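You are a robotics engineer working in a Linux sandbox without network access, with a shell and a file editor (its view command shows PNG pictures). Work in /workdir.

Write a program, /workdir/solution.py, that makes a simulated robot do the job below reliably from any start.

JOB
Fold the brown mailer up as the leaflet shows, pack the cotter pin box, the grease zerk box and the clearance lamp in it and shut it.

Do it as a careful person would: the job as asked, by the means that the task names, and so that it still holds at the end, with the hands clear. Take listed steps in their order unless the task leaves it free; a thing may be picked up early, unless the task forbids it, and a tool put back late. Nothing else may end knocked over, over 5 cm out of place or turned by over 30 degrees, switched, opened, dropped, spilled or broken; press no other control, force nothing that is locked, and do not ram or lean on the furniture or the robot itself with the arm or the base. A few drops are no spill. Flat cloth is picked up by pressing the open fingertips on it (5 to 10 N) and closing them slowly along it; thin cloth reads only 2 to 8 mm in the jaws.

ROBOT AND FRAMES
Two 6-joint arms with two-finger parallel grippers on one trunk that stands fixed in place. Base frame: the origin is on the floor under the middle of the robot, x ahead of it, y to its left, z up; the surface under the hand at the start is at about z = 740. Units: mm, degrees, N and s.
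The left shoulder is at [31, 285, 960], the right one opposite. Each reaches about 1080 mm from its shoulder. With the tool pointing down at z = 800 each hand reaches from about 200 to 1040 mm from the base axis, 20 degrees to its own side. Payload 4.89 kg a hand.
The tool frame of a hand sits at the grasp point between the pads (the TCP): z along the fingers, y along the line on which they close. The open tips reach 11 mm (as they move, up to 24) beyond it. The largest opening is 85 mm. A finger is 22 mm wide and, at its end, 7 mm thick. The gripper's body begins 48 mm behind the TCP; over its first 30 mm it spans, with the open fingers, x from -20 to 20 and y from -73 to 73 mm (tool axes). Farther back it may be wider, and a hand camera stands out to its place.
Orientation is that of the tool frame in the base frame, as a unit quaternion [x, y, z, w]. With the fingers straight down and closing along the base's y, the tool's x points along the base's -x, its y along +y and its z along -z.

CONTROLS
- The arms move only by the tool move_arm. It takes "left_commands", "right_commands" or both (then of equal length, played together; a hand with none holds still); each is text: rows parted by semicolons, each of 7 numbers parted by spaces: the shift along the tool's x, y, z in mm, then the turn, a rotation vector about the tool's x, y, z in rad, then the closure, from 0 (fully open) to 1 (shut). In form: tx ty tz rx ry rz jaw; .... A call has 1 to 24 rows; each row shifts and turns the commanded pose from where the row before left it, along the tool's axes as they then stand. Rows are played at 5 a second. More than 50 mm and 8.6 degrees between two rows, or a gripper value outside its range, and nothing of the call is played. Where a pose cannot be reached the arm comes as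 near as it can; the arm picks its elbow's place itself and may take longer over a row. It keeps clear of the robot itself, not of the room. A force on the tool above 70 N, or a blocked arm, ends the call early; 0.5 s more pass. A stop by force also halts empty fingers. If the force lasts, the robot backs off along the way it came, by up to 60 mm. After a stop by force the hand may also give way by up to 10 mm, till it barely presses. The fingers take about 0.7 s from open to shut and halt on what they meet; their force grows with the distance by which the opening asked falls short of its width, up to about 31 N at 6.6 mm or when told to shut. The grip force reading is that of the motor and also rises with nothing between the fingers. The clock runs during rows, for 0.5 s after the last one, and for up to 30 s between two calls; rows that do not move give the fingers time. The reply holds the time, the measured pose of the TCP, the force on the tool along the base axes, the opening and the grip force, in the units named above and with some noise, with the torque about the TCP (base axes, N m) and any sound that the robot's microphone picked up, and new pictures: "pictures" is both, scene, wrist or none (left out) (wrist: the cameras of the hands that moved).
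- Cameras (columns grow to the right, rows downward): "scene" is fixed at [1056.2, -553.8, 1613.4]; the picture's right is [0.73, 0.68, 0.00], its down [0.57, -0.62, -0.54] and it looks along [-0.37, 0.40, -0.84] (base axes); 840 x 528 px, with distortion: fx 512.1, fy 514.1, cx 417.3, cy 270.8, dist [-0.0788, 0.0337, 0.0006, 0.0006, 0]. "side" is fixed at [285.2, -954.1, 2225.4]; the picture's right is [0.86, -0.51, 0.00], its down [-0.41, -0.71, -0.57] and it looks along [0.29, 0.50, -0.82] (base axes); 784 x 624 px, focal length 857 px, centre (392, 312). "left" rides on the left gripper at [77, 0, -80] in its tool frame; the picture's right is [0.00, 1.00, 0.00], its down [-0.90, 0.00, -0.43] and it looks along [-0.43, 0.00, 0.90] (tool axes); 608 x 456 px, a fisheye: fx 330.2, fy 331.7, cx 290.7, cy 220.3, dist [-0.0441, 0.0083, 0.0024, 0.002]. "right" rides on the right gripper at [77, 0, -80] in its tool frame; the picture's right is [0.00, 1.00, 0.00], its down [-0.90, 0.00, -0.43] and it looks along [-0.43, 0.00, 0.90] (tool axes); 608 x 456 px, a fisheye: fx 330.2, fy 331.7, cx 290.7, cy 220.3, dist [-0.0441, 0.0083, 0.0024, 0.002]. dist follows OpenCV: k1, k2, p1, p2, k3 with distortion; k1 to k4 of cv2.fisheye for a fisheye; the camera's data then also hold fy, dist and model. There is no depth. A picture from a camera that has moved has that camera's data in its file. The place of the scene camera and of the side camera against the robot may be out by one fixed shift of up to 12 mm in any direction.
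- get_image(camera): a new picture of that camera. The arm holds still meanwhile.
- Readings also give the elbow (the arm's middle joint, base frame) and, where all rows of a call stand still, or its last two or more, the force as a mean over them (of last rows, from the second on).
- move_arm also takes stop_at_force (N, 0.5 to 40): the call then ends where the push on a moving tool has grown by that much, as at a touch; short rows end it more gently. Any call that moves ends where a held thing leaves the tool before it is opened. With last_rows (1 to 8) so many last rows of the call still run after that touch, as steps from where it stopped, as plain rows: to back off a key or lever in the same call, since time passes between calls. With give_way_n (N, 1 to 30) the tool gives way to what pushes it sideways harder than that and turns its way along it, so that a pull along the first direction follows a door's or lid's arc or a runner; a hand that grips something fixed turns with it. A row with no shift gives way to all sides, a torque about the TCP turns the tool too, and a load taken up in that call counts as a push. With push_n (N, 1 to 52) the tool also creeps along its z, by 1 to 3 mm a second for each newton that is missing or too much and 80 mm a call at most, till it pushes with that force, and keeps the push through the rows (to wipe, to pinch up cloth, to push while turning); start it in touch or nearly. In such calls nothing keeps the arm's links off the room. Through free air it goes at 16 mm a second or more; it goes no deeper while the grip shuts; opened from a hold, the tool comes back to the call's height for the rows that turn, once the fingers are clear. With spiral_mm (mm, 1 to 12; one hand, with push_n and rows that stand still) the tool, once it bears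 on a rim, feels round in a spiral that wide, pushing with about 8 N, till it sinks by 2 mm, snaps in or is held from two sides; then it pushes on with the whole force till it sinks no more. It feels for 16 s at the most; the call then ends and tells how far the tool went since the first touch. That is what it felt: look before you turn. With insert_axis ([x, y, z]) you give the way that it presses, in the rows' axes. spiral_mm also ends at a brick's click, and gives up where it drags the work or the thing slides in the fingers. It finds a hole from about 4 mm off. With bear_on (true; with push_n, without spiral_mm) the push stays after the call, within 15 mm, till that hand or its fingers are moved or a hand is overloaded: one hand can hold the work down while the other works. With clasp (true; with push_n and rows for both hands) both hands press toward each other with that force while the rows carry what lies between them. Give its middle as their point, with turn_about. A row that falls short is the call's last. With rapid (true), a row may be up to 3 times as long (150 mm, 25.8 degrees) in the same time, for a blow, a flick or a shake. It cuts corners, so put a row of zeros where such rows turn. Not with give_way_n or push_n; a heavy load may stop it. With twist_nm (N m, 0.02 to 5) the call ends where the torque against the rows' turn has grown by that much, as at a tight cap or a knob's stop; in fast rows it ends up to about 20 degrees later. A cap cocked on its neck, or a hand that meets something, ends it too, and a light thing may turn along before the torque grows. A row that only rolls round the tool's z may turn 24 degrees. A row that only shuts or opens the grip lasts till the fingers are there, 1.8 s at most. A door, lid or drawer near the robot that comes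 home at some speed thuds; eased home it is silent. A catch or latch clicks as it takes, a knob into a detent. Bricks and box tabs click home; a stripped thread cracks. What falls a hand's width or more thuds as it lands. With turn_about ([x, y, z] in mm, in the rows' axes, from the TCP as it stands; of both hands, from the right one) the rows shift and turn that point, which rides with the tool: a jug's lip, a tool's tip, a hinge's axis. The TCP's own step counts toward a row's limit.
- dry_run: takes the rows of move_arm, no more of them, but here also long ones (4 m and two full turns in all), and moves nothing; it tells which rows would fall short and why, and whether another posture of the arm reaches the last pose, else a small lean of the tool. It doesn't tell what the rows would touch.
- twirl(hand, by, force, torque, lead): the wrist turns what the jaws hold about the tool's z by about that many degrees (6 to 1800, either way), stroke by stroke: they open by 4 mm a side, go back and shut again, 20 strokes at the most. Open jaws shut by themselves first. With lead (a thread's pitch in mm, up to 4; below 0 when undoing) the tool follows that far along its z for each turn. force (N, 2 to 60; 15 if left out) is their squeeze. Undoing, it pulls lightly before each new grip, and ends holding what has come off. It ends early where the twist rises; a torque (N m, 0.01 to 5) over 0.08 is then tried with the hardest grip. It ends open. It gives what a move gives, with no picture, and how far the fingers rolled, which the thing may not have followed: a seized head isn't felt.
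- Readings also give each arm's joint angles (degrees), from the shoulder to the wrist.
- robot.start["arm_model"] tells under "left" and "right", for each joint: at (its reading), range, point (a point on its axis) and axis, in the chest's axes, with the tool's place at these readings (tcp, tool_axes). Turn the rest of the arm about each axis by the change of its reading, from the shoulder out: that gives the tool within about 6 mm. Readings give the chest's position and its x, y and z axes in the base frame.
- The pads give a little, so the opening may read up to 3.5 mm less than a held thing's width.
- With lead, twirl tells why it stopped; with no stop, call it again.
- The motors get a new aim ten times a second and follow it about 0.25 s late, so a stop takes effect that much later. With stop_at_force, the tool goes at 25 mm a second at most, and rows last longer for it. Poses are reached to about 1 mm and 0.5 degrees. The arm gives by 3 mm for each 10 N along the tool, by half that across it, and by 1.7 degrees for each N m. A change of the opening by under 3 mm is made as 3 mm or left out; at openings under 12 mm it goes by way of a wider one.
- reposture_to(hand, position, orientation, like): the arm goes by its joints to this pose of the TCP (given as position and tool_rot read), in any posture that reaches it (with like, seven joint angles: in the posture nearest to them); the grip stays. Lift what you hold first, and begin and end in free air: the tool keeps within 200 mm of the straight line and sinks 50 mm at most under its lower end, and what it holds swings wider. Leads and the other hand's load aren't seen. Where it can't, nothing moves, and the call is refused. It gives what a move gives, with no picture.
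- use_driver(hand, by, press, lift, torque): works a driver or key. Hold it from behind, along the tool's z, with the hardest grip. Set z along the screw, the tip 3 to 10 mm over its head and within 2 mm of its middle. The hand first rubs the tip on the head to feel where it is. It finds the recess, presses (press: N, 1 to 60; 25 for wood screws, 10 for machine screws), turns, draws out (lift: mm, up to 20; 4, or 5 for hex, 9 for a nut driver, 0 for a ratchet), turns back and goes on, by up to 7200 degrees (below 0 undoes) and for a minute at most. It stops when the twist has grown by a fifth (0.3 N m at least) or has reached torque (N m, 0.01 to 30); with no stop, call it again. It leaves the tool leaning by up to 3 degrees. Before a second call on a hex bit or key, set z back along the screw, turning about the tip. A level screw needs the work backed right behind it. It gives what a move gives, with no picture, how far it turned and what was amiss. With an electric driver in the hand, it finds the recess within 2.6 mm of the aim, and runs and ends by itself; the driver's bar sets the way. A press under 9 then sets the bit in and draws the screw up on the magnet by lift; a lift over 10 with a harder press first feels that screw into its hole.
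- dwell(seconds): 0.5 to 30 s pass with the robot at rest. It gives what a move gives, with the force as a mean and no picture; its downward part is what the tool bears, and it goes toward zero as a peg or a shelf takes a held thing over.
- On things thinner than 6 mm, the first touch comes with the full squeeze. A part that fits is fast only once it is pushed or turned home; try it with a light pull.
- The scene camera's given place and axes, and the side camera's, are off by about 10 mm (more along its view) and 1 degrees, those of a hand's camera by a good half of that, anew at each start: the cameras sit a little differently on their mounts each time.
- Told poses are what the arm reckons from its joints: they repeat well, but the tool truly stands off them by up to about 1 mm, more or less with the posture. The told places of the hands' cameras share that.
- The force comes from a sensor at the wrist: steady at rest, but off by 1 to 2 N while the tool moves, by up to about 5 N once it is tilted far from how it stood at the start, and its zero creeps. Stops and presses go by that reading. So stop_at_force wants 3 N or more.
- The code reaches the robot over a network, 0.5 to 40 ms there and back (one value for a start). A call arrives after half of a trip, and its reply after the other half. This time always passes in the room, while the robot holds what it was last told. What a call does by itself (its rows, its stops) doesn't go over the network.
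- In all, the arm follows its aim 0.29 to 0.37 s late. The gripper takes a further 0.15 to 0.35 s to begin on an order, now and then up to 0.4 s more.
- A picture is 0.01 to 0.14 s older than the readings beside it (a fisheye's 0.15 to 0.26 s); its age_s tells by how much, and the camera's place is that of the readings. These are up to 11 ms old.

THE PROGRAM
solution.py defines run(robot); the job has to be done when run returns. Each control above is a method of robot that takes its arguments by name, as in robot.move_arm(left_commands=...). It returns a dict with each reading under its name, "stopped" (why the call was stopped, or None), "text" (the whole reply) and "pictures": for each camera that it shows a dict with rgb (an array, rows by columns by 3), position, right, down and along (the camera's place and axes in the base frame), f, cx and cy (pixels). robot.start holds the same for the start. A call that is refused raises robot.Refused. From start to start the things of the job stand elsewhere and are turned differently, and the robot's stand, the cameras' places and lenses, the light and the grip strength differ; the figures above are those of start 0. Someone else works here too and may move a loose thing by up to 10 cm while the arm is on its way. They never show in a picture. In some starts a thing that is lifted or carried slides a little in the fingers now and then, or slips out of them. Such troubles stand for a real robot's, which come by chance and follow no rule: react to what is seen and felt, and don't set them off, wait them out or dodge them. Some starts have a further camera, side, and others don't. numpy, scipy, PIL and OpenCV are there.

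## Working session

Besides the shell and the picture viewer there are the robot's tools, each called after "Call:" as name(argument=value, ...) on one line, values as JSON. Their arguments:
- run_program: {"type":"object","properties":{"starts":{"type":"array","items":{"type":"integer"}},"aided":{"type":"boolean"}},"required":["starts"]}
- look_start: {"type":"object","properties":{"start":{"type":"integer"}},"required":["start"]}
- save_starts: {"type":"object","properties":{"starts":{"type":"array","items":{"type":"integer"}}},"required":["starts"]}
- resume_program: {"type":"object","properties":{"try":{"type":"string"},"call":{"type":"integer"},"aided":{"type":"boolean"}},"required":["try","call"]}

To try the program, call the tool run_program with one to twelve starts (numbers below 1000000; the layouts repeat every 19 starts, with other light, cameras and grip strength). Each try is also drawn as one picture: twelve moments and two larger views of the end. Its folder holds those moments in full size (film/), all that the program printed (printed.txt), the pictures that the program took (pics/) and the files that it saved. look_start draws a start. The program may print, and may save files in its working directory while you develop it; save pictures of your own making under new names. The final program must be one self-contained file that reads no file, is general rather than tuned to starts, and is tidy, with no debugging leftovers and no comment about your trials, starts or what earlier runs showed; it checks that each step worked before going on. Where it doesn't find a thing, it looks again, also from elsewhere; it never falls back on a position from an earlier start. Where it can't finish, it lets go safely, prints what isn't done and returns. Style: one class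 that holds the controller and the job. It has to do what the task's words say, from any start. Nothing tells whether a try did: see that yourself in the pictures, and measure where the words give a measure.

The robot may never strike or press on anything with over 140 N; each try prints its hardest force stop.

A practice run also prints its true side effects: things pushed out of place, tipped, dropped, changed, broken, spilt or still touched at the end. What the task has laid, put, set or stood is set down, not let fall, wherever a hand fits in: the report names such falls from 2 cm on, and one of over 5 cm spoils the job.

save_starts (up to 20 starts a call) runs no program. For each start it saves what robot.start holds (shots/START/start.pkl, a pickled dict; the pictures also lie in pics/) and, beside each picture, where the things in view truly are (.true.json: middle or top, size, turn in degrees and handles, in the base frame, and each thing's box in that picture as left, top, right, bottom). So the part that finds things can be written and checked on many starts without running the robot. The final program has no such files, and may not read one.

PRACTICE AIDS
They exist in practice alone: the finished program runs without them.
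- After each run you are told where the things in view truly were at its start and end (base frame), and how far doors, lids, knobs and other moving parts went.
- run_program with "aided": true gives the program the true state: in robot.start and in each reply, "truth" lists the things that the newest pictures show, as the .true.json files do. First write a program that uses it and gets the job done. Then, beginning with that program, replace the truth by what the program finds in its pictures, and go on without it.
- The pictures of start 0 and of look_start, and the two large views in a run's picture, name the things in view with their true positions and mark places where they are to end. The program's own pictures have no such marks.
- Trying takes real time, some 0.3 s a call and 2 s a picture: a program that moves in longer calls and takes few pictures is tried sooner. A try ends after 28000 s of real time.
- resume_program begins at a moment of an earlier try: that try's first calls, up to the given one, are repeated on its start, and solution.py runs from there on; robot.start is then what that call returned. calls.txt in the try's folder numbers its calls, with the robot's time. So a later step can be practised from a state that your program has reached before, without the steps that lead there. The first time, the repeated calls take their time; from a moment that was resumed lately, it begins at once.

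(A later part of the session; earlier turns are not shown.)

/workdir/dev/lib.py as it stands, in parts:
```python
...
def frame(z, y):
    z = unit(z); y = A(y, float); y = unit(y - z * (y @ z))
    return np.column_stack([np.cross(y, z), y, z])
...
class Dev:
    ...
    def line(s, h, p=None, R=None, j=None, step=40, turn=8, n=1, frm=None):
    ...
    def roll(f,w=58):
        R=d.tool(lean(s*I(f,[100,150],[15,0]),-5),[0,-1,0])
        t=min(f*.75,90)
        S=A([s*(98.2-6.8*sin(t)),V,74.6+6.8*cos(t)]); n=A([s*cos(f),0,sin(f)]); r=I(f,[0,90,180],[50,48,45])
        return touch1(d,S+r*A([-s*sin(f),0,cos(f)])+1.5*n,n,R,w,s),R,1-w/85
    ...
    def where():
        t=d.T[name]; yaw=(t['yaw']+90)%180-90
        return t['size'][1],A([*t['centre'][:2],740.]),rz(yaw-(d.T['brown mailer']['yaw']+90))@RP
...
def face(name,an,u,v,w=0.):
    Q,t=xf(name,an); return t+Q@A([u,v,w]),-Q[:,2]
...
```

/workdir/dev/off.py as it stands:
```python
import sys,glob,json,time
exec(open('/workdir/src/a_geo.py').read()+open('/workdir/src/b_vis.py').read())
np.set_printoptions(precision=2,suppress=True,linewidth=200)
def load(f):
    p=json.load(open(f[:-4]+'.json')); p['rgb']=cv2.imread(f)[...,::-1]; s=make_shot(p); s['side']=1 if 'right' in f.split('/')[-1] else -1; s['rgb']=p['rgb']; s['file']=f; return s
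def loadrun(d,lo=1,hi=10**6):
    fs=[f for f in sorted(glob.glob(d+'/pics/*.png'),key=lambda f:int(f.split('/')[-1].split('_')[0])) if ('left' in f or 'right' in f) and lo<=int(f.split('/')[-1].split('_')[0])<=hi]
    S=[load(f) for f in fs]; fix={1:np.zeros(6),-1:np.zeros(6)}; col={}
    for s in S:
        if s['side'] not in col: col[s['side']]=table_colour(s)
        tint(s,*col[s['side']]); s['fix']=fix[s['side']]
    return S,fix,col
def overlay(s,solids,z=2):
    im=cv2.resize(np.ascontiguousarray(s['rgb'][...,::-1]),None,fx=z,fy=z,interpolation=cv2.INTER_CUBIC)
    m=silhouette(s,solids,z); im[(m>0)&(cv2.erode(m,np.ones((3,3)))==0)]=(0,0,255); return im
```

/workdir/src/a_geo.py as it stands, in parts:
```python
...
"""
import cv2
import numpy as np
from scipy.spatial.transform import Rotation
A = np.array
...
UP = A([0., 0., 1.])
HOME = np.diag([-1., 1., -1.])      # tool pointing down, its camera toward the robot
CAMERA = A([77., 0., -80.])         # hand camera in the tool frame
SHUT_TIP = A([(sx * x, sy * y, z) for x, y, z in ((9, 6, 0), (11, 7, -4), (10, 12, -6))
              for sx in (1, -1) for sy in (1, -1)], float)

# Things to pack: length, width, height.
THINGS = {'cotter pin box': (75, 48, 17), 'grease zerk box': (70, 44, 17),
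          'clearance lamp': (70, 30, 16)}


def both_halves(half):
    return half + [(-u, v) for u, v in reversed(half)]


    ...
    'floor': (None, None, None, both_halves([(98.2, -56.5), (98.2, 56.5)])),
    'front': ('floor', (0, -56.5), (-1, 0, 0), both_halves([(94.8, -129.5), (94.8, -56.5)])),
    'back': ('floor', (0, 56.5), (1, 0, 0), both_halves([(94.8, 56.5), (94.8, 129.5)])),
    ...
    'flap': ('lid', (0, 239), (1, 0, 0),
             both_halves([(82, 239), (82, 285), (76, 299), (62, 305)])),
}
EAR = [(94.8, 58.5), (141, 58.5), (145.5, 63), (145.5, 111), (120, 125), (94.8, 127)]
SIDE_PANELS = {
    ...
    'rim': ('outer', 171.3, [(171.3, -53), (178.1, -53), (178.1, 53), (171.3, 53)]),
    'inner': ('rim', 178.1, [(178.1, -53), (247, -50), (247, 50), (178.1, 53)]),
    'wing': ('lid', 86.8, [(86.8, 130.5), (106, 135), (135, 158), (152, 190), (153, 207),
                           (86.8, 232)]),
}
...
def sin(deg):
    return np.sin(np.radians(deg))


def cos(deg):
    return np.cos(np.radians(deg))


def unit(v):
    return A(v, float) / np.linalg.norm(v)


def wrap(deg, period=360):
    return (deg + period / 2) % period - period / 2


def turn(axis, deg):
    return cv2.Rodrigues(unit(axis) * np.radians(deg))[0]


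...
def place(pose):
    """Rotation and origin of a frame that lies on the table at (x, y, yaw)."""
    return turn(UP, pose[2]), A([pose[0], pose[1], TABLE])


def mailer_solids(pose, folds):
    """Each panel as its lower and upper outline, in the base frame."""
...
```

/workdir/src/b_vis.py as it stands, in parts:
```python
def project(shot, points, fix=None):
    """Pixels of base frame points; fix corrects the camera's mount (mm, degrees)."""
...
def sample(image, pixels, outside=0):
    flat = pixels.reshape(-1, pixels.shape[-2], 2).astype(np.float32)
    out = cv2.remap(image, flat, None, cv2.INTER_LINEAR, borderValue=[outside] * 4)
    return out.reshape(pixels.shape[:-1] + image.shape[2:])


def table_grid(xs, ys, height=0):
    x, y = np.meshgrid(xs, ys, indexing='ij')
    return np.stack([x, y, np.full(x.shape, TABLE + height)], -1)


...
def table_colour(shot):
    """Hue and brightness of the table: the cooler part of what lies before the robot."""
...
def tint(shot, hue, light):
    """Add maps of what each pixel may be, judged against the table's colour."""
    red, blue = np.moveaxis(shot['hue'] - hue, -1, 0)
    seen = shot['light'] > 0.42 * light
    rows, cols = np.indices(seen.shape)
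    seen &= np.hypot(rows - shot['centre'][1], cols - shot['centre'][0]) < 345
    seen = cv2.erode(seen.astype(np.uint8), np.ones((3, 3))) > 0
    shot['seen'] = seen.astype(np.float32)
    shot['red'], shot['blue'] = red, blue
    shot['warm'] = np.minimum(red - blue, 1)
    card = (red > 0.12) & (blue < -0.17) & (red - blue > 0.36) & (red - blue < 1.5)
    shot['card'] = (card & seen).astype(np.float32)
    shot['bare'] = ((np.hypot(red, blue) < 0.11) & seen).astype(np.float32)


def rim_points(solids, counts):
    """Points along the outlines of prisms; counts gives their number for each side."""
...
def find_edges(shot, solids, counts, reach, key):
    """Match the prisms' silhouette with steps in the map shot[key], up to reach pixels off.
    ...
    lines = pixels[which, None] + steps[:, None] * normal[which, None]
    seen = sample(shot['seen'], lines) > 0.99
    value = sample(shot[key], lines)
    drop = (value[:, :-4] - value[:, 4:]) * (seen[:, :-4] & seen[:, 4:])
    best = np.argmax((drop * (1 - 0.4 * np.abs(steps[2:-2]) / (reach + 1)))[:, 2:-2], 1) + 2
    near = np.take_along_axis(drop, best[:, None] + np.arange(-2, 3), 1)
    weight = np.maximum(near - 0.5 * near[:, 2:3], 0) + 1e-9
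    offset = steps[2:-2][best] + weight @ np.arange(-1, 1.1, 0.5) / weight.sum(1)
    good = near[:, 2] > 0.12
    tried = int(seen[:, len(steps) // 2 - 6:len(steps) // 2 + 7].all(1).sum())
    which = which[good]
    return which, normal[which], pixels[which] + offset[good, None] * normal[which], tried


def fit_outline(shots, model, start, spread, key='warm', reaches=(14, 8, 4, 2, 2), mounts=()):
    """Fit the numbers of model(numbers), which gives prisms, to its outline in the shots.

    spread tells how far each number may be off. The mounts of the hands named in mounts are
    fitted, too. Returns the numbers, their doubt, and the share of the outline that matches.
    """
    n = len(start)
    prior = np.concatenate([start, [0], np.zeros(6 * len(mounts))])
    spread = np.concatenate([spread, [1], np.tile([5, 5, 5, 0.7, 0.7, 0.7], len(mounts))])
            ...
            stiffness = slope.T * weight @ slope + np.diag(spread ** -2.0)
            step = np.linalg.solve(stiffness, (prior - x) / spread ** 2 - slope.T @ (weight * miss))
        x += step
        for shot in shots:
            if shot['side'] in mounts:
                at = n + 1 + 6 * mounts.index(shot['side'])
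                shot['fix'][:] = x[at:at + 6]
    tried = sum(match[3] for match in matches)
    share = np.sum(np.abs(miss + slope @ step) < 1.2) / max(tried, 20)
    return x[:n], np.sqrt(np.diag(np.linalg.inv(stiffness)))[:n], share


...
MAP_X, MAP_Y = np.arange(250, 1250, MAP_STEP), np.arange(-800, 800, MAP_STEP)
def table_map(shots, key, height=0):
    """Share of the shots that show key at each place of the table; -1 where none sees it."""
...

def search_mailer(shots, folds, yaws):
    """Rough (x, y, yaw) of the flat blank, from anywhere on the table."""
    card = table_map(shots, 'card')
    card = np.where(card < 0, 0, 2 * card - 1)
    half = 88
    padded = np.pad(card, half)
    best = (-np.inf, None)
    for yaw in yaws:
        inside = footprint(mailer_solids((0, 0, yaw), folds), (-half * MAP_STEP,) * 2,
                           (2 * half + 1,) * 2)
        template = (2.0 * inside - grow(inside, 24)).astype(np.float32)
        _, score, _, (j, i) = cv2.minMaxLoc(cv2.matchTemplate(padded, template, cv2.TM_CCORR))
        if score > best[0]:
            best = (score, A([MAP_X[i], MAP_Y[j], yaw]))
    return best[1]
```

View /workdir/v/a.png

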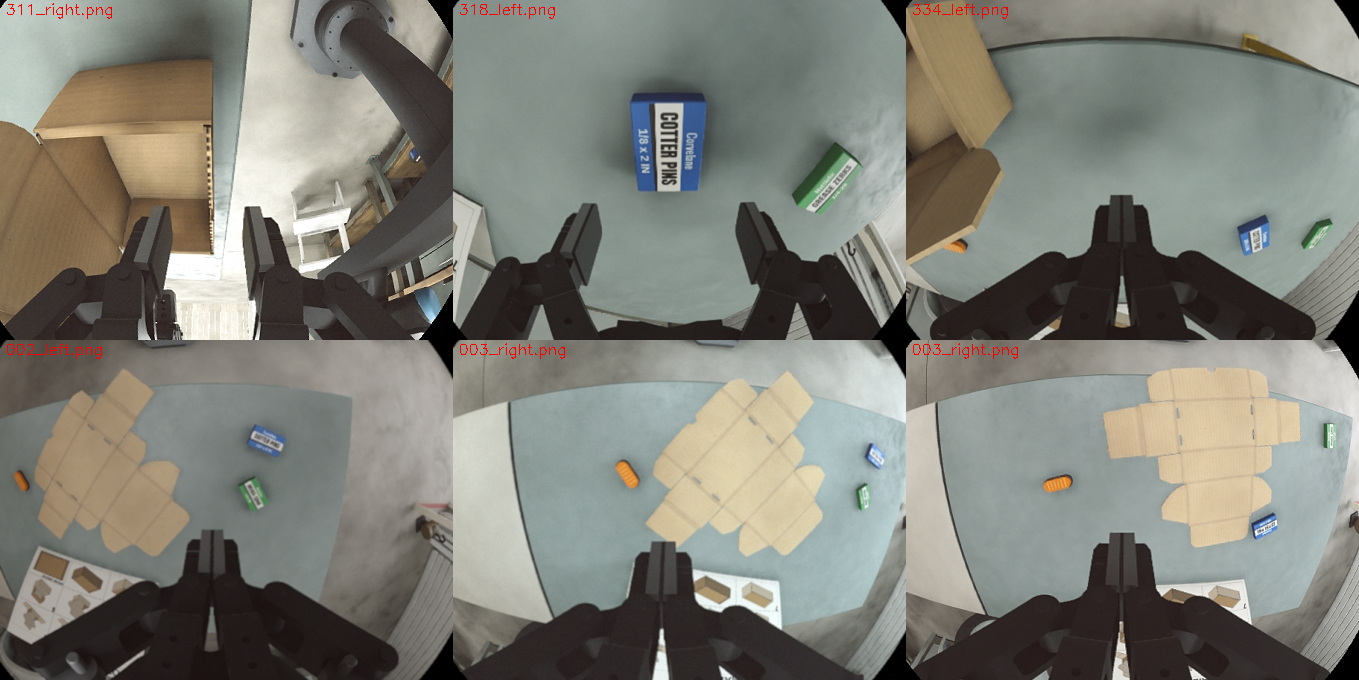

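```bash
cd /workdir; python3 - <<'E'
import re
s=open('src/a_geo.py').read()
s=s.replace("""    'front': ('floor', (0, -56.5), (-1, 0, 0), both_halves([(94.8, -129.5), (94.8, -56.5)])),""","""    'front': ('floor', (0, -56.5), (-1, 0, 0), both_halves([(94.8, -129.5), (94.8, -56.5)])),""")
s=s.replace("both_halves([(82, 239), (82, 285), (76, 299), (62, 305)])","both_halves([(82, 239), (82, 284), (78, 296), (71, 302), (59, 305.3)])")
s=s.replace("EAR = [(94.8, 58.5), (141, 58.5), (145.5, 63), (145.5, 111), (120, 125), (94.8, 127)]","EAR = [(94.8, 58.5), (144, 59.5), (146.3, 66), (146.3, 110.6), (121.5, 125.3), (94.8, 127)]")
s=s.replace("[(178.1, -53), (247, -50), (247, 50), (178.1, 53)]","[(178.1, -53), (248.5, -50), (250, -20), (250, 20), (248.5, 50),\n                             (178.1, 53)]")
s=s.replace("""[(86.8, 130.5), (106, 135), (135, 158), (152, 190), (153, 207),
                           (86.8, 232)]""","""[(86.8, 130.5), (109, 138), (122, 147), (150, 178), (149.5, 208.5),
                           (86.8, 232)]""")
open('src/a_geo.py','w').write(s)
E
cd dev; python3 t3.py | cut -c1-330 | grep -v '^\[('; cat > t4.py <<'E'
from off import *
N=list(THINGS)
for st in range(19):
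    out=[]
    for h in ('left','right'):
        f=glob.glob(f'/workdir/shots/{st}/pics/*{h}.png')[0]; s=load(f); col=table_colour(s); tint(s,*col)
        d=json.load(open(f[:-4]+'.true.json')); d=d if isinstance(d,list) else d['things']
        for t in d:
            if t['name'] in N:
                M,o=place((*t['centre'][:2],t['yaw'])); L,W,H=THINGS[t['name']]
                g=A([(u,v,H) for u in np.linspace(-.4*L,.4*L,12) for v in np.linspace(-.45*W,.45*W,12)])@M.T+o
                px=project(s,g); ok=sample(s['seen'],px)>.9
                if ok.sum()<80: continue
                r,b,l=(sample(s[k],px)[ok] for k in ('red','blue','light')); k=np.argsort(-np.hypot(r,b))[:ok.sum()//3]
                out.append('%s%s'%(t['name'][:2],A([np.median(r[k]),np.median(b[k]),np.median(l[k])/col[1]])))
        c=s['card']>0; out.append('card%s'%A([np.median(s['red'][c]),np.median(s['blue'][c]),col[1]]))
    print(st,' '.join(out))
E
python3 t4.py
```

```text
3 {-1: (array([-0.02, -0.06], dtype=float32), np.float32(180.21217)), 1: (array([-0.04, -0.03], dtype=float32), np.float32(171.17784))} [ 790. -112.  160.] 0.4367711544036865
[ 792.41 -114.78  158.68] [0.19 0.17 0.09] 0.7478145695364239 {1: array([-1.6 , -0.61, -2.4 , -0.47,  0.29, -0.13]), -1: array([ 0.72, -1.63, -6.31,  0.77, -0.4 , -0.9 ])} 1.0113120079040527
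    [-0.46  0.29  0.15] 0.86    [-0.17 -0.03  0.06] 0.79    [ 0.17 -0.81 -0.18] 0.83    [-0.66  0.8   0.2 ] 0.78    [-1.04 -0.66  0.04] 0.77    [1.05 0.4  0.28] 0.77    [ 1.15 -0.5  -0.29] 0.78    [ 0.38  0.21 -0.01] 0.77
4 {-1: (array([ 0.14, -0.12], dtype=float32), np.float32(174.20486)), 1: (array([-0.07, -0.  ], dtype=float32), np.float32(178.38828))} [630. -36. 280.] 0.3747708797454834
[636.8  -29.27 278.75] [0.18 0.21 0.09] 0.5776861633599588 {1: array([ 2.81,  0.08,  6.55, -0.92, -0.34, -0.41]), -1: array([-5.39, -8.29,  2.11, -0.59,  0.46, -0.38])} 0.9207937717437744
    [-0.27 -0.6   0.22] 0.58    [-0.24  0.29  0.03] 0.64    [-0.03  0.07 -0.18] 0.58    [0.58 0.94 0.49] 0.61    [ 2.45 -1.59  0.56] 0.65    [ 0.43 -0.38  0.08] 0.74    [ 0.2   0.24 -0.26] 0.71    [ 0.45  0.83 -0.41] 0.68
8 {-1: (array([-0.05, -0.02], dtype=float32), np.float32(124.81556)), 1: (array([-0.11,  0.  ], dtype=float32), np.float32(187.40831))} [ 710. -100.  320.] 0.4004383087158203
[709.93 -95.08 318.81] [0.22 0.17 0.09] 0.5878017789072427 {1: array([ 0.83, -2.61,  4.21, -0.06, -0.01, -0.13]), -1: array([ 0.53,  5.26, -8.2 ,  0.41,  0.42, -0.14])} 0.9870519638061523
    [ 0.09 -0.17 -0.04] 0.64    [-1.07 -0.43 -0.02] 0.62    [-1.78  0.56 -0.56] 0.63    [ 1.77 -0.76  0.44] 0.7    [ 0.33 -0.09  0.25] 0.63    [2.36 0.1  0.75] 0.59    [-0.   -0.32 -0.26] 0.67    [ 0.47  0.22 -0.04] 0.68
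0 co[-0.3   0.41  1.18] gr[-0.41 -0.38  1.07] card[  0.2   -0.19 163.08] co[-0.06  0.15  1.14] cl[ 0.44 -0.81  1.43] card[  0.19  -0.19 175.08]
1 co[-0.3   0.39  1.24] gr[-0.39 -0.35  1.12] cl[ 0.52 -0.88  1.23] card[  0.18  -0.19 155.22] gr[-0.3  -0.29  1.01] cl[ 0.54 -0.99  1.38] card[  0.18  -0.19 175.58]
2 co[-0.19  0.44  0.93] gr[-0.4  -0.41  1.01] card[  0.19  -0.19 150.26] co[-0.14  0.23  1.2 ] gr[-0.13 -0.13  1.19] cl[ 0.52 -1.    1.29] card[  0.18  -0.19 163.88]
3 co[-0.24  0.39  1.07] gr[-0.41 -0.41  0.93] card[  0.2   -0.2  201.46] co[-0.11  0.22  1.12] gr[-0.15 -0.18  1.07] cl[ 0.49 -0.87  1.32] card[  0.19  -0.19 174.81]
4 co[-0.28  0.41  0.9 ] gr[-0.41 -0.35  0.99] card[  0.19  -0.19 193.23] co[-0.19  0.29  1.36] cl[ 0.57 -0.97  1.41] card[  0.19  -0.18 140.91]
5 co[-0.28  0.41  1.14] gr[-0.35 -0.34  1.04] card[  0.19  -0.19 166.68] co[-0.07  0.16  1.19] gr[-0.1  -0.11  1.14] cl[ 0.4  -0.68  1.32] card[  0.22  -0.25 183.12]
6 co[-0.28  0.4   1.22] gr[-0.35 -0.32  1.13] card[  0.19  -0.19 161.47] co[-0.23  0.32  1.19] gr[-0.19 -0.17  1.17] cl[ 0.56 -1.05  1.43] card[  0.18  -0.2  167.43]
7 co[-0.25  0.41  1.06] gr[-0.26 -0.27  1.11] card[  0.18  -0.19 144.01] co[-0.11  0.27  1.15] gr[-0.34 -0.28  1.12] cl[ 0.54 -0.87  1.4 ] card[  0.19  -0.19 154.82]
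8 co[-0.29  0.39  1.21] gr[-0.38 -0.34  1.1 ] card[  0.19  -0.19 149.  ] co[-0.13  0.25  1.21] gr[-0.33 -0.33  0.94] cl[ 0.54 -0.9   1.14] card[  0.18  -0.19 191.45]
9 co[-0.18  0.29  1.22] gr[-0.46 -0.43  1.  ] card[  0.18  -0.19 148.44] co[-0.11  0.17  1.18] gr[-0.07 -0.06  1.2 ] cl[ 0.55 -1.07  1.29] card[  0.23  -0.23 178.78]
10 co[-0.29  0.46  0.98] gr[-0.43 -0.39  1.02] card[  0.19  -0.19 180.37] cl[ 0.54 -0.95  1.42] card[  0.19  -0.19 146.11]
11 co[-0.32  0.4   1.18] gr[-0.39 -0.35  1.09] card[  0.19  -0.19 159.47] gr[-0.25 -0.25  1.1 ] cl[ 0.59 -1.06  1.35] card[  0.19  -0.2  179.61]
12 co[-0.3   0.41  1.2 ] gr[-0.34 -0.32  1.1 ] cl[ 0.56 -0.83  1.19] card[  0.19  -0.19 153.27] co[-0.22  0.43  0.76] cl[ 0.61 -0.88  1.1 ] card[  0.19  -0.19 174.76]
13 co[-0.27  0.4   1.18] gr[-0.44 -0.39  0.88] card[  0.19  -0.19 170.59] co[-0.14  0.25  1.23] gr[-0.3  -0.27  1.1 ] cl[ 0.55 -1.12  1.28] card[  0.19  -0.2  171.76]
14 co[-0.24  0.44  1.02] gr[-0.48 -0.43  1.02] card[  0.2   -0.19 163.48] co[-0.13  0.3   0.96] gr[-0.35 -0.32  0.99] cl[ 0.52 -0.94  1.21] card[  0.19  -0.19 189.5 ]
15 co[-0.2   0.32  1.27] gr[-0.3  -0.28  1.14] card[  0.19  -0.19 155.07] gr[-0.31 -0.3   0.97] cl[ 0.59 -0.96  1.45] card[  0.19  -0.19 141.97]
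16 co[-0.14  0.27  1.24] gr[-0.39 -0.35  1.05] card[  0.19  -0.19 162.51] co[-0.05  0.13  1.33] cl[ 0.58 -0.95  1.44] card[  0.19  -0.18 162.48]
17 co[-0.14  0.24  1.17] gr[-0.37 -0.34  1.01] cl[ 0.57 -0.8   1.21] card[  0.19  -0.19 162.31] co[-0.16  0.41  0.83] cl[ 0.6  -0.9   1.41] card[  0.2   -0.19 145.9 ]
18 co[-0.18  0.27  1.22] gr[-0.36 -0.36  1.02] cl[ 0.51 -0.74  1.27] card[  0.19  -0.19 191.46] co[-0.16  0.4   0.75] gr[-0.2  -0.2   1.06] cl[ 0.53 -0.94  1.36] card[  0.19  -0.2  171.16]
```

```bash
cd /workdir; sed -i 's/card = (red > 0.12) \& (blue < -0.17) \& (red - blue > 0.36) \& (red - blue < 1.5)/card = (red > 0.07) \& (blue < -0.07) \& (red - blue > 0.2) \& (red - blue < 1.1)/; s/good = near\[:, 2\] > 0.12/good = near[:, 2] > 0.06/' src/b_vis.py; cd dev; python3 t3.py | cut -c1-330 | grep -v '^\[('; cat > t5.py <<'E'
from off import *
S,fix,col=loadrun('/workdir/runs/033_start8'); S=S[:10]
p=search_mailer(S[:2],{},np.arange(0,360,4)); p,d,sh=fit_outline(S[:2]+S[4:],lambda x:mailer_solids(x,{}),p,[30,30,10],reaches=(20,12,8,4,2,2),mounts=(1,-1))
ims=[]
for s in (S[5],S[8]):
    so=mailer_solids(p,{}); counts=[np.ceil(np.linalg.norm(np.roll(q[0],-1,0)-q[0],axis=1)/4).astype(int) for q in so]
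    w,n,f,tr=find_edges(s,so,counts,3,'warm'); px=project(s,rim_points(so,counts)[w]); e=((f-px)*n).sum(1); print(len(w),tr,np.median(e),np.std(e))
    im=cv2.resize(cv2.cvtColor(np.clip(s['warm']*400+60,0,255).astype(np.uint8),cv2.COLOR_GRAY2BGR),None,fx=2,fy=2)
    for a,b,c in zip(px,n,e): cv2.line(im,tuple(np.round(a*2+.5).astype(int)),tuple(np.round((a+b*c*8)*2+.5).astype(int)),(0,0,255),1)
    ims.append(im[50:750,200:1050])
cv2.imwrite('/workdir/v/a.png',np.hstack(ims))
E
python3 t5.py
```

```text
3 {-1: (array([-0.02, -0.06], dtype=float32), np.float32(180.21217)), 1: (array([-0.04, -0.03], dtype=float32), np.float32(171.17784))} [ 790. -112.  160.] 0.40938425064086914
[ 792.48 -114.75  158.69] [0.18 0.16 0.08] 0.8473101265822784 {1: array([-1.49, -0.74, -2.38, -0.49,  0.29, -0.14]), -1: array([ 0.71, -1.27, -6.41,  0.8 , -0.39, -0.9 ])} 0.9824221134185791
    [-0.53  0.3   0.16] 0.96    [-0.27  0.    0.05] 0.94    [ 0.1  -0.92 -0.17] 0.92    [-0.67  0.83  0.2 ] 0.86    [-1.   -0.54  0.03] 0.87    [0.98 0.38 0.28] 0.91    [ 0.99 -0.42 -0.28] 0.92    [ 0.43  0.18 -0.02] 0.91
4 {-1: (array([ 0.14, -0.12], dtype=float32), np.float32(174.20486)), 1: (array([-0.07, -0.  ], dtype=float32), np.float32(178.38828))} [630. -32. 280.] 0.3951091766357422
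[637.18 -29.01 278.74] [0.15 0.17 0.08] 0.8068269976726145 {1: array([ 2.95,  0.23,  6.48, -0.92, -0.34, -0.43]), -1: array([-5.96, -7.82,  2.16, -0.53,  0.53, -0.39])} 0.9893395900726318
    [-0.53 -0.61  0.25] 0.89    [-0.39  0.33  0.02] 0.93    [ 0.22  0.1  -0.24] 0.83    [0.18 0.6  0.53] 0.86    [ 2.22 -1.76  0.6 ] 0.91    [ 0.24 -0.28  0.08] 0.92    [-0.09  0.   -0.22] 0.86    [ 0.56  0.66 -0.43] 0.91
8 {-1: (array([-0.05, -0.02], dtype=float32), np.float32(124.81556)), 1: (array([-0.11,  0.  ], dtype=float32), np.float32(187.40831))} [714. -96. 320.] 0.3861055374145508
[709.9  -95.2  318.84] [0.19 0.15 0.08] 0.788328640900947 {1: array([ 0.86, -2.04,  4.27,  0.  , -0.02, -0.09]), -1: array([ 0.44,  5.38, -8.16,  0.42,  0.42, -0.18])} 0.9373555183410645
    [ 0.28 -0.33 -0.01] 0.92    [-0.96 -0.28 -0.09] 0.92    [-1.91  0.54 -0.54] 0.86    [ 1.79 -0.74  0.42] 0.87    [0.36 0.05 0.29] 0.88    [2.39 0.25 0.74] 0.9    [ 0.01  0.18 -0.37] 0.85    [ 0.58  0.37 -0.11] 0.89
381 428 0.6105701627261306 1.0224907531221008
334 361 0.1602869228203913 0.8881770755158805
```

View /workdir/v/a.png

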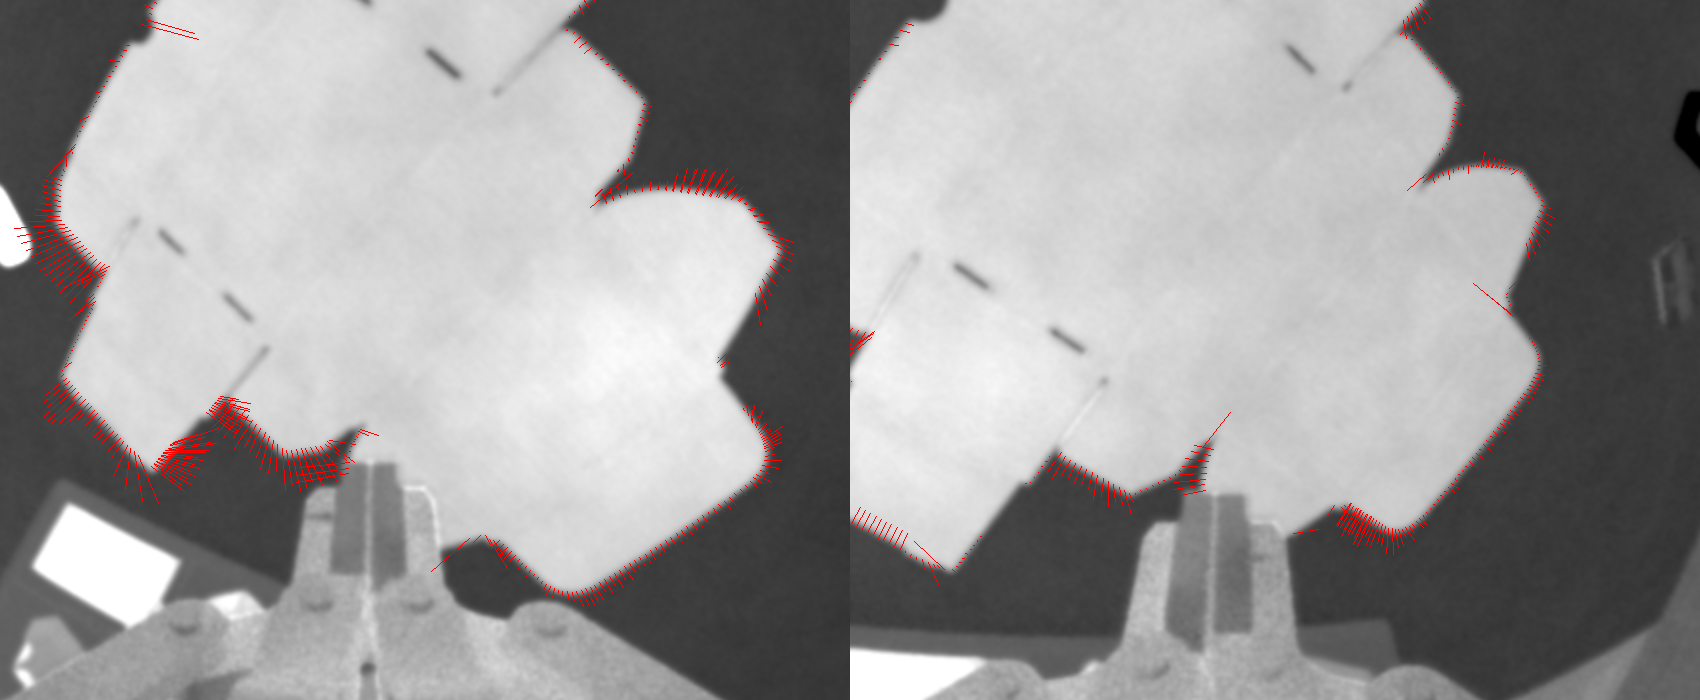

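```bash
cd /workdir; python3 - <<'E'
s=open('src/a_geo.py').read()
s=s.replace("import cv2\n","import re\n\nimport cv2\n")
s=s.replace("""# Things to pack: length, width, height.
THINGS = {'cotter pin box': (75, 48, 17), 'grease zerk box': (70, 44, 17),
          'clearance lamp': (70, 30, 16)}
""","""REACH = 800                         # shoulder to first wrist joint
SETBACK = 85                        # table's edge to the mailer's middle; the front wall juts out

# Things to pack: length, width and height; u where it is set down and u where it is to lie.
THINGS = {'cotter pin box': (75, 48, 17), 'grease zerk box': (70, 44, 17),
          'clearance lamp': (70, 30, 16)}
BERTHS = {'cotter pin box': (-18, -52), 'grease zerk box': (20, 53), 'clearance lamp': (1, 1)}
""")
s+='''

def block(pose, u, v, w=(0, 0), corner=0):
    """A prism with these ranges in the frame at pose, its corners cut back by corner."""
    outline = [(u[0] + corner, v[0]), (u[1] - corner, v[0]), (u[1], v[0] + corner),
               (u[1], v[1] - corner), (u[1] - corner, v[1]), (u[0] + corner, v[1]),
               (u[0], v[1] - corner), (u[0], v[0] + corner)]
    M, origin = place(pose)
    return A([[(*point, h) for point in outline[::1 if corner else 2]] for h in w]) @ M.T + origin


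def thing_solid(name, pose, lift=0):
    """A thing at (x, y, yaw); at yaw 0 its length runs along x."""
    length, width, height = THINGS[name]
    lamp = name == 'clearance lamp'
    return block(pose, (-length / 2, length / 2), (-width / 2, width / 2),
                 (lift, lift + height - 4 * lamp), 9 * lamp)


def moved(pose, point):
    """A point (u, v) of the frame at pose, as (x, y)."""
    return A(pose[:2]) + turn(UP, pose[2])[:2, :2] @ point


# A hand's pose is a tuple: position of the TCP, rotation of the tool, opening.

def tool(z, x):
    z = unit(z)
    x = unit(x - z * (z @ x))
    return np.column_stack([x, np.cross(z, x), z])


def leaning(du=0, dv=0, x=(0, -1, 0)):
    """A tool that points down, its body leaning by du degrees toward +u and dv toward +v."""
    return tool(-A([sin(du) / cos(du), sin(dv) / cos(dv), 1]), x)


def pointing(body):
    """A tool whose body lies this way from its tip, with the camera on top."""
    return tool(-A(body), UP)


def wrist(pitch, side, twist):
    return Rotation.from_euler('YXZ', (pitch, side, twist), degrees=True).as_matrix() @ HOME


def wrist_angles(R):
    return Rotation.from_matrix(R @ HOME).as_euler('YXZ', degrees=True)


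def finger_length(opening):
    """How far the fingertips reach beyond the TCP."""
    return np.sqrt(57.5 ** 2 - (opening / 2 - 5.7) ** 2) - 33.2


def tip(point, R, opening=0):
    """The pose that has the middle of the fingertips at a point."""
    return point - R[:, 2] * finger_length(opening), R, opening


def touch(point, normal, R, gap=0):
    """The pose in which the shut fingers rest against a face."""
    return tip(point + normal * (gap - (SHUT_TIP @ R.T @ normal).min()), R)


def shift(pose, *by):
    return pose[0] + by, pose[1], pose[2]


def backed(pose, mm):
    return shift(pose, *(-mm * pose[1][:, 2]))


def opened(pose, opening):
    return pose[0], pose[1], opening


def placed(frame, pose):
    """A pose given in the frame at (x, y, yaw), in the base frame."""
    M, origin = place(frame)
    return origin + M @ pose[0], M @ pose[1], pose[2]


def aimed(target, R, distance):
    """The pose from which the hand camera sees a point clear of the fingers."""
    return target - R @ (CAMERA + distance * A([-0.2, 0, 0.98])), R, 0


def line(start, end, step=40, angle=8):
    """Poses from start (left out) to end; the wrist's three angles change evenly."""
    first, last = wrist_angles(start[1]), wrist_angles(end[1])
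    count = max(1, int(np.ceil(np.linalg.norm(end[0] - start[0]) / step)))
    while True:
        part = np.linspace(0, 1, count + 1)[:, None]
        turns = Rotation.from_euler('YXZ', first + part * (last - first), degrees=True)
        if np.degrees((turns[:-1].inv() * turns[1:]).magnitude()).max() <= angle:
            points = start[0] + part * (end[0] - start[0])
            return [(p, Q @ HOME, end[2]) for p, Q in zip(points[1:], turns[1:].as_matrix())]
        count += 1
'''
open('src/a_geo.py','w').write(s)
s=open('src/b_vis.py').read()
s=s.replace("""    shot['bare'] = ((np.hypot(red, blue) < 0.11) & seen).astype(np.float32)
""","""    shot['bare'] = ((np.hypot(red, blue) < 0.09) & seen).astype(np.float32)
    strength = {'cotter pin box': np.minimum(blue, blue - red),
                'grease zerk box': np.minimum(-red, -1.5 * blue),
                'clearance lamp': (red - blue - 0.75) / 2}
    for name in THINGS:
        shot[name] = np.clip(strength[name], 0, 0.3)
""")
s=s.replace("seen = shot['light'] > 0.42 * light","seen = shot['light'] > 0.4 * light")
s=s[:s.index("def search_mailer")]
s+='''def largest_blob(mask):
    _, labels, stats, _ = cv2.connectedComponentsWithStats(mask.astype(np.uint8))
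    return labels == 1 + np.argmax(stats[1:, 4]) if len(stats) > 1 else labels < 0


def search_mailer(shots, folds, centres, yaws):
    """Of the poses with these centres and yaws, the one whose panels best cover card."""
    points = np.vstack([solid[1] for solid in mailer_solids((0, 0, 0), folds)])
    fields = []
    for shot in shots:
        away = cv2.distanceTransform((shot['card'] == 0).astype(np.uint8), cv2.DIST_L2, 3)
        fields.append(np.minimum(away, np.where(shot['seen'] > 0, 25, 8)).astype(np.float32))
    shifts = np.column_stack([centres, np.zeros(len(centres))])[:, None]
    cost = A([sum(sample(field, project(shot, points @ turn(UP, yaw).T + shifts), 8).mean(1)
                  for shot, field in zip(shots, fields)) for yaw in yaws])
    i, j = np.unravel_index(np.argmin(cost), cost.shape)
    return A([*centres[j], yaws[i]])


def around(centre, radius, step):
    """A square grid of places round (x, y)."""
    steps = np.arange(-radius, radius + 1, step)
    return table_grid(centre[0] + steps, centre[1] + steps)[..., :2].reshape(-1, 2)


def find_table_edge(shots, y):
    """The x of the table's near edge beside y, or None."""
    xs = np.arange(380, 700.)
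    ys = y + np.concatenate([np.arange(-420, -160, 5), np.arange(160, 420, 5)])
    rises = []
    for shot in shots:
        pixels = project(shot, table_grid(xs, ys))
        bare, card = sample(shot['bare'], pixels), sample(shot['card'], pixels)
        unknown = np.minimum(1 - sample(np.ones_like(shot['seen']), pixels) + card, 1)
        for start in np.argwhere((bare[1:] > 0.5) & (bare[:-1] <= 0.5)):
            i, j = start
            if (20 <= i < len(xs) - 40 and bare[i + 3:i + 40, j].mean() > 0.9
                    and bare[i - 20:i - 2, j].mean() + unknown[i - 20:i, j].mean() < 0.1):
                rises.append(xs[i] + 0.5)
    if len(rises) < 12:
        return None
    rises = A(rises)
    near = np.abs(rises - rises[:, None]) < 6
    return np.median(rises[near[np.argmax(near.sum(1))]])


def find_thing(shots, name, centre, radius, lift=0):
    """(x, y, yaw) of a thing that lies within radius of centre, or None."""
    length, width, height = THINGS[name]
    steps = np.arange(-radius, radius, 2.)
    grid = table_grid(centre[0] + steps, centre[1] + steps, lift + height - 5)
    pixels = [project(shot, grid) for shot in shots]
    colour, ground, seen = (
        sum(sample(pick(shot), p) for shot, p in zip(shots, pixels)) for pick in (
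            lambda shot: shot['seen'] * (shot[name] > 0.1),
            lambda shot: shot['bare'] + shot['card'], lambda shot: shot['seen']))
    mask = cv2.morphologyEx((colour > 0.4 * np.maximum(seen, 1)).astype(np.uint8),
                            cv2.MORPH_CLOSE, np.ones((15, 15)))
    count, labels, stats, _ = cv2.connectedComponentsWithStats(mask)
    best = (0.45, None)
    for label in range(1, count):
        if not 0.25 < 4 * stats[label, 4] / (length * width) < 2.5:
            continue
        blob = (labels == label).astype(np.uint8)
        ring = cv2.dilate(blob, np.ones((25, 25))) > cv2.dilate(blob, np.ones((13, 13)))
        if ground[ring].sum() < 0.5 * seen[ring].sum():
            continue
        middle, size, yaw = cv2.minAreaRect(grid[blob > 0][:, :2].astype(np.float32))
        for start in ((*middle, yaw), (*middle, yaw + 90)):
            pose, _, share = fit_outline(shots, lambda x: [thing_solid(name, x, lift)], A(start),
                                         (10, 10, 15), name, (10, 6, 4, 3), slack=2.5)
            if share > best[0]:
                best = (share, A([*pose[:2], wrap(pose[2], 180)]))
    return best[1]
'''
s=s.replace("""def fit_outline(shots, model, start, spread, key='warm', reaches=(14, 8, 4, 2, 2), mounts=()):""","""def fit_outline(shots, model, start, spread, key='warm', reaches=(14, 8, 4, 3, 2), mounts=(),
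                slack=1.5):""").replace("np.abs(miss + slope @ step) < 1.2","np.abs(miss + slope @ step) < slack")
open('src/b_vis.py','w').write(s)
E
cat > dev/t6.py <<'E'
from off import *
def truth(st):
    T={}
    for f in glob.glob(f'/workdir/shots/{st}/pics/*.true.json'):
        d=json.load(open(f)); d=d if isinstance(d,list) else d['things']
        for t in d: T[t['name']]=A([*t['centre'][:2],t['yaw']])
    return T
for st in (3,4,8):
    S,fix,col=loadrun(f'/workdir/runs/033_start{st}'); t=time.time(); T=truth(st); S=S[:2]
    blob=largest_blob(table_map(S,'card')>.5); c=table_grid(MAP_X,MAP_Y)[blob][:,:2].mean(0)
    p=search_mailer(S,{},around(c,120,15),np.arange(0,360,6)); print(st,p,T['brown mailer'],time.time()-t)
    p,d,sh=fit_outline(S,lambda x:mailer_solids(x,{}),p,[30,30,10],reaches=(20,12,8,4,3)); print(p,sh,find_table_edge(S,0),[find_table_edge([s],0) for s in S],time.time()-t)
    for n in THINGS: print(n,find_thing(S,n,(750,0),700),T[n],time.time()-t)
E
cd dev; python3 t6.py
```

```text
Traceback (most recent call last):
  File "/workdir/dev/t6.py", line 9, in <module>
    S,fix,col=loadrun(f'/workdir/runs/033_start{st}'); t=time.time(); T=truth(st); S=S[:2]
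                                                                        ~~~~~^^^^
  File "/workdir/dev/t6.py", line 6, in truth
    for t in d: T[t['name']]=A([*t['centre'][:2],t['yaw']])
                                 ~^^^^^^^^^^
KeyError: 'centre'
```

```bash
cd /workdir/dev; sed -i "s/for t in d: T\[t\['name'\]\]=A(\[\*t\['centre'\]\[:2\],t\['yaw'\]\])/T.update({t['name']:A([*t['centre'][:2],t['yaw']]) for t in d if 'centre' in t and 'yaw' in t})/" t6.py; python3 t6.py
```

```text
3 [ 797.09 -106.29  156.  ] [ 793. -116.  158.] 0.26123857498168945
[ 789.09 -116.36  158.56] 0.5832599118942732 545.5 [np.float64(545.5), np.float64(535.5)] 0.40117955207824707
cotter pin box None [625. 197. 165.] 0.507432222366333
grease zerk box [848.03 195.84 -49.52] [852. 198. -45.] 0.6253581047058105
clearance lamp [ 652.18 -458.95   62.39] [ 655. -458. -112.] 0.7672548294067383
4 [629.99 -19.47 276.  ] [639. -29. -81.] 0.2536439895629883
[631.18 -27.47 277.9 ] 0.45518316445830087 524.5 [np.float64(535.5), np.float64(524.5)] 0.39941930770874023
cotter pin box [885.91 150.24 -73.83] [892. 146. -66.] 0.5123217105865479
grease zerk box None [ 618.  348. -170.] 0.6122336387634277
clearance lamp [ 773.68 -392.68  -72.11] [ 780. -389.  103.] 0.7160193920135498
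8 [703.58 -97.98 318.  ] [711. -94. -41.] 0.30281615257263184
[709.2  -96.48 318.51] 0.734094616639478 538.5 [np.float64(539.5), np.float64(537.5)] 0.44966650009155273
cotter pin box [674.52 363.04  70.23] [668. 356.  68.] 0.5518748760223389
grease zerk box None [792. 332.  30.] 0.6562492847442627
clearance lamp [ 745.38 -333.35   26.7 ] [ 744. -331.   33.] 0.758894681930542
```

```bash
cd /workdir/dev; sed -i "s/reaches=(20,12,8,4,3)); print/reaches=(20,12,8,4,3),mounts=(1,-1)); print/" t6.py; sed -i "s/            if share > best\[0\]:/            if DEBUG: print('   ',name,stats[label,4],pose,share)\n&/" ../src/b_vis.py; sed -i 's/^from off import \*/from off import *\nimport off; off.DEBUG=1/' t6.py; echo "DEBUG=0" >> off.py; python3 t6.py
```

```text
3 [ 797.09 -106.29  156.  ] [ 793. -116.  158.] 0.22502589225769043
[ 794.39 -116.55  158.19] 0.9375 539.5 [np.float64(540.5), np.float64(539.5)] 0.4512326717376709
    cotter pin box 1196 [638.74 183.61  66.17] 0.3333333333333333
    cotter pin box 1196 [628.35 197.76 165.49] 0.8780487804878049
cotter pin box [628.35 197.76 -14.51] [625. 197. 165.] 0.556164026260376
    grease zerk box 1047 [857.15 181.34  32.67] 0.3
    grease zerk box 1047 [855.34 197.34 132.94] 0.8877551020408163
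grease zerk box [855.34 197.34 -47.06] [852. 198. -45.] 0.6803097724914551
    clearance lamp 403 [ 654.77 -460.22   63.79] 1.0147058823529411
    clearance lamp 403 [ 656.19 -454.66  158.88] 0.1111111111111111
clearance lamp [ 654.77 -460.22   63.79] [ 655. -458. -112.] 0.7864243984222412
4 [629.99 -19.47 276.  ] [639. -29. -81.] 0.2451775074005127
[636.07 -27.72 278.32] 0.8967889908256881 534.0 [np.float64(535.5), np.float64(533.5)] 0.4980177879333496
    cotter pin box 1246 [885.38 130.52  14.05] 0.27358490566037735
    cotter pin box 1246 [890.84 146.84 112.64] 0.9099099099099099
cotter pin box [890.84 146.84 -67.36] [892. 146. -66.] 0.6033382415771484
    grease zerk box 1064 [616.16 350.29   8.96] 0.6636363636363637
    grease zerk box 1064 [620.52 340.02  92.44] 0.19130434782608696
grease zerk box [616.16 350.29   8.96] [ 618.  348. -170.] 0.700725793838501
    clearance lamp 407 [ 774.04 -385.78   12.03] 0.12612612612612611
    clearance lamp 407 [ 776.65 -391.85   98.91] 0.9917355371900827
clearance lamp [ 776.65 -391.85  -81.09] [ 780. -389.  103.] 0.8006954193115234
8 [703.58 -97.98 318.  ] [711. -94. -41.] 0.22810864448547363
[709.88 -98.45 318.44] 0.9254709254709255 538.5 [np.float64(538.5), np.float64(538.5)] 0.4583730697631836
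    cotter pin box 1217 [667.36 351.63  68.24] 0.7651515151515151
    cotter pin box 1217 [657.33 343.16 144.63] 0.3416666666666667
cotter pin box [667.36 351.63  68.24] [668. 356.  68.] 0.5734937191009521
    grease zerk box 1062 [791.22 329.55  26.81] 0.578125
    grease zerk box 1062 [785.08 324.26 119.88] 0.27358490566037735
grease zerk box [791.22 329.55  26.81] [792. 332.  30.] 0.6708478927612305
    clearance lamp 460 [ 745.32 -335.19   25.81] 0.8818181818181818
    clearance lamp 460 [ 741.78 -322.98  125.6 ] 0.1732283464566929
clearance lamp [ 745.32 -335.19   25.81] [ 744. -331.   33.] 0.830249547958374
```

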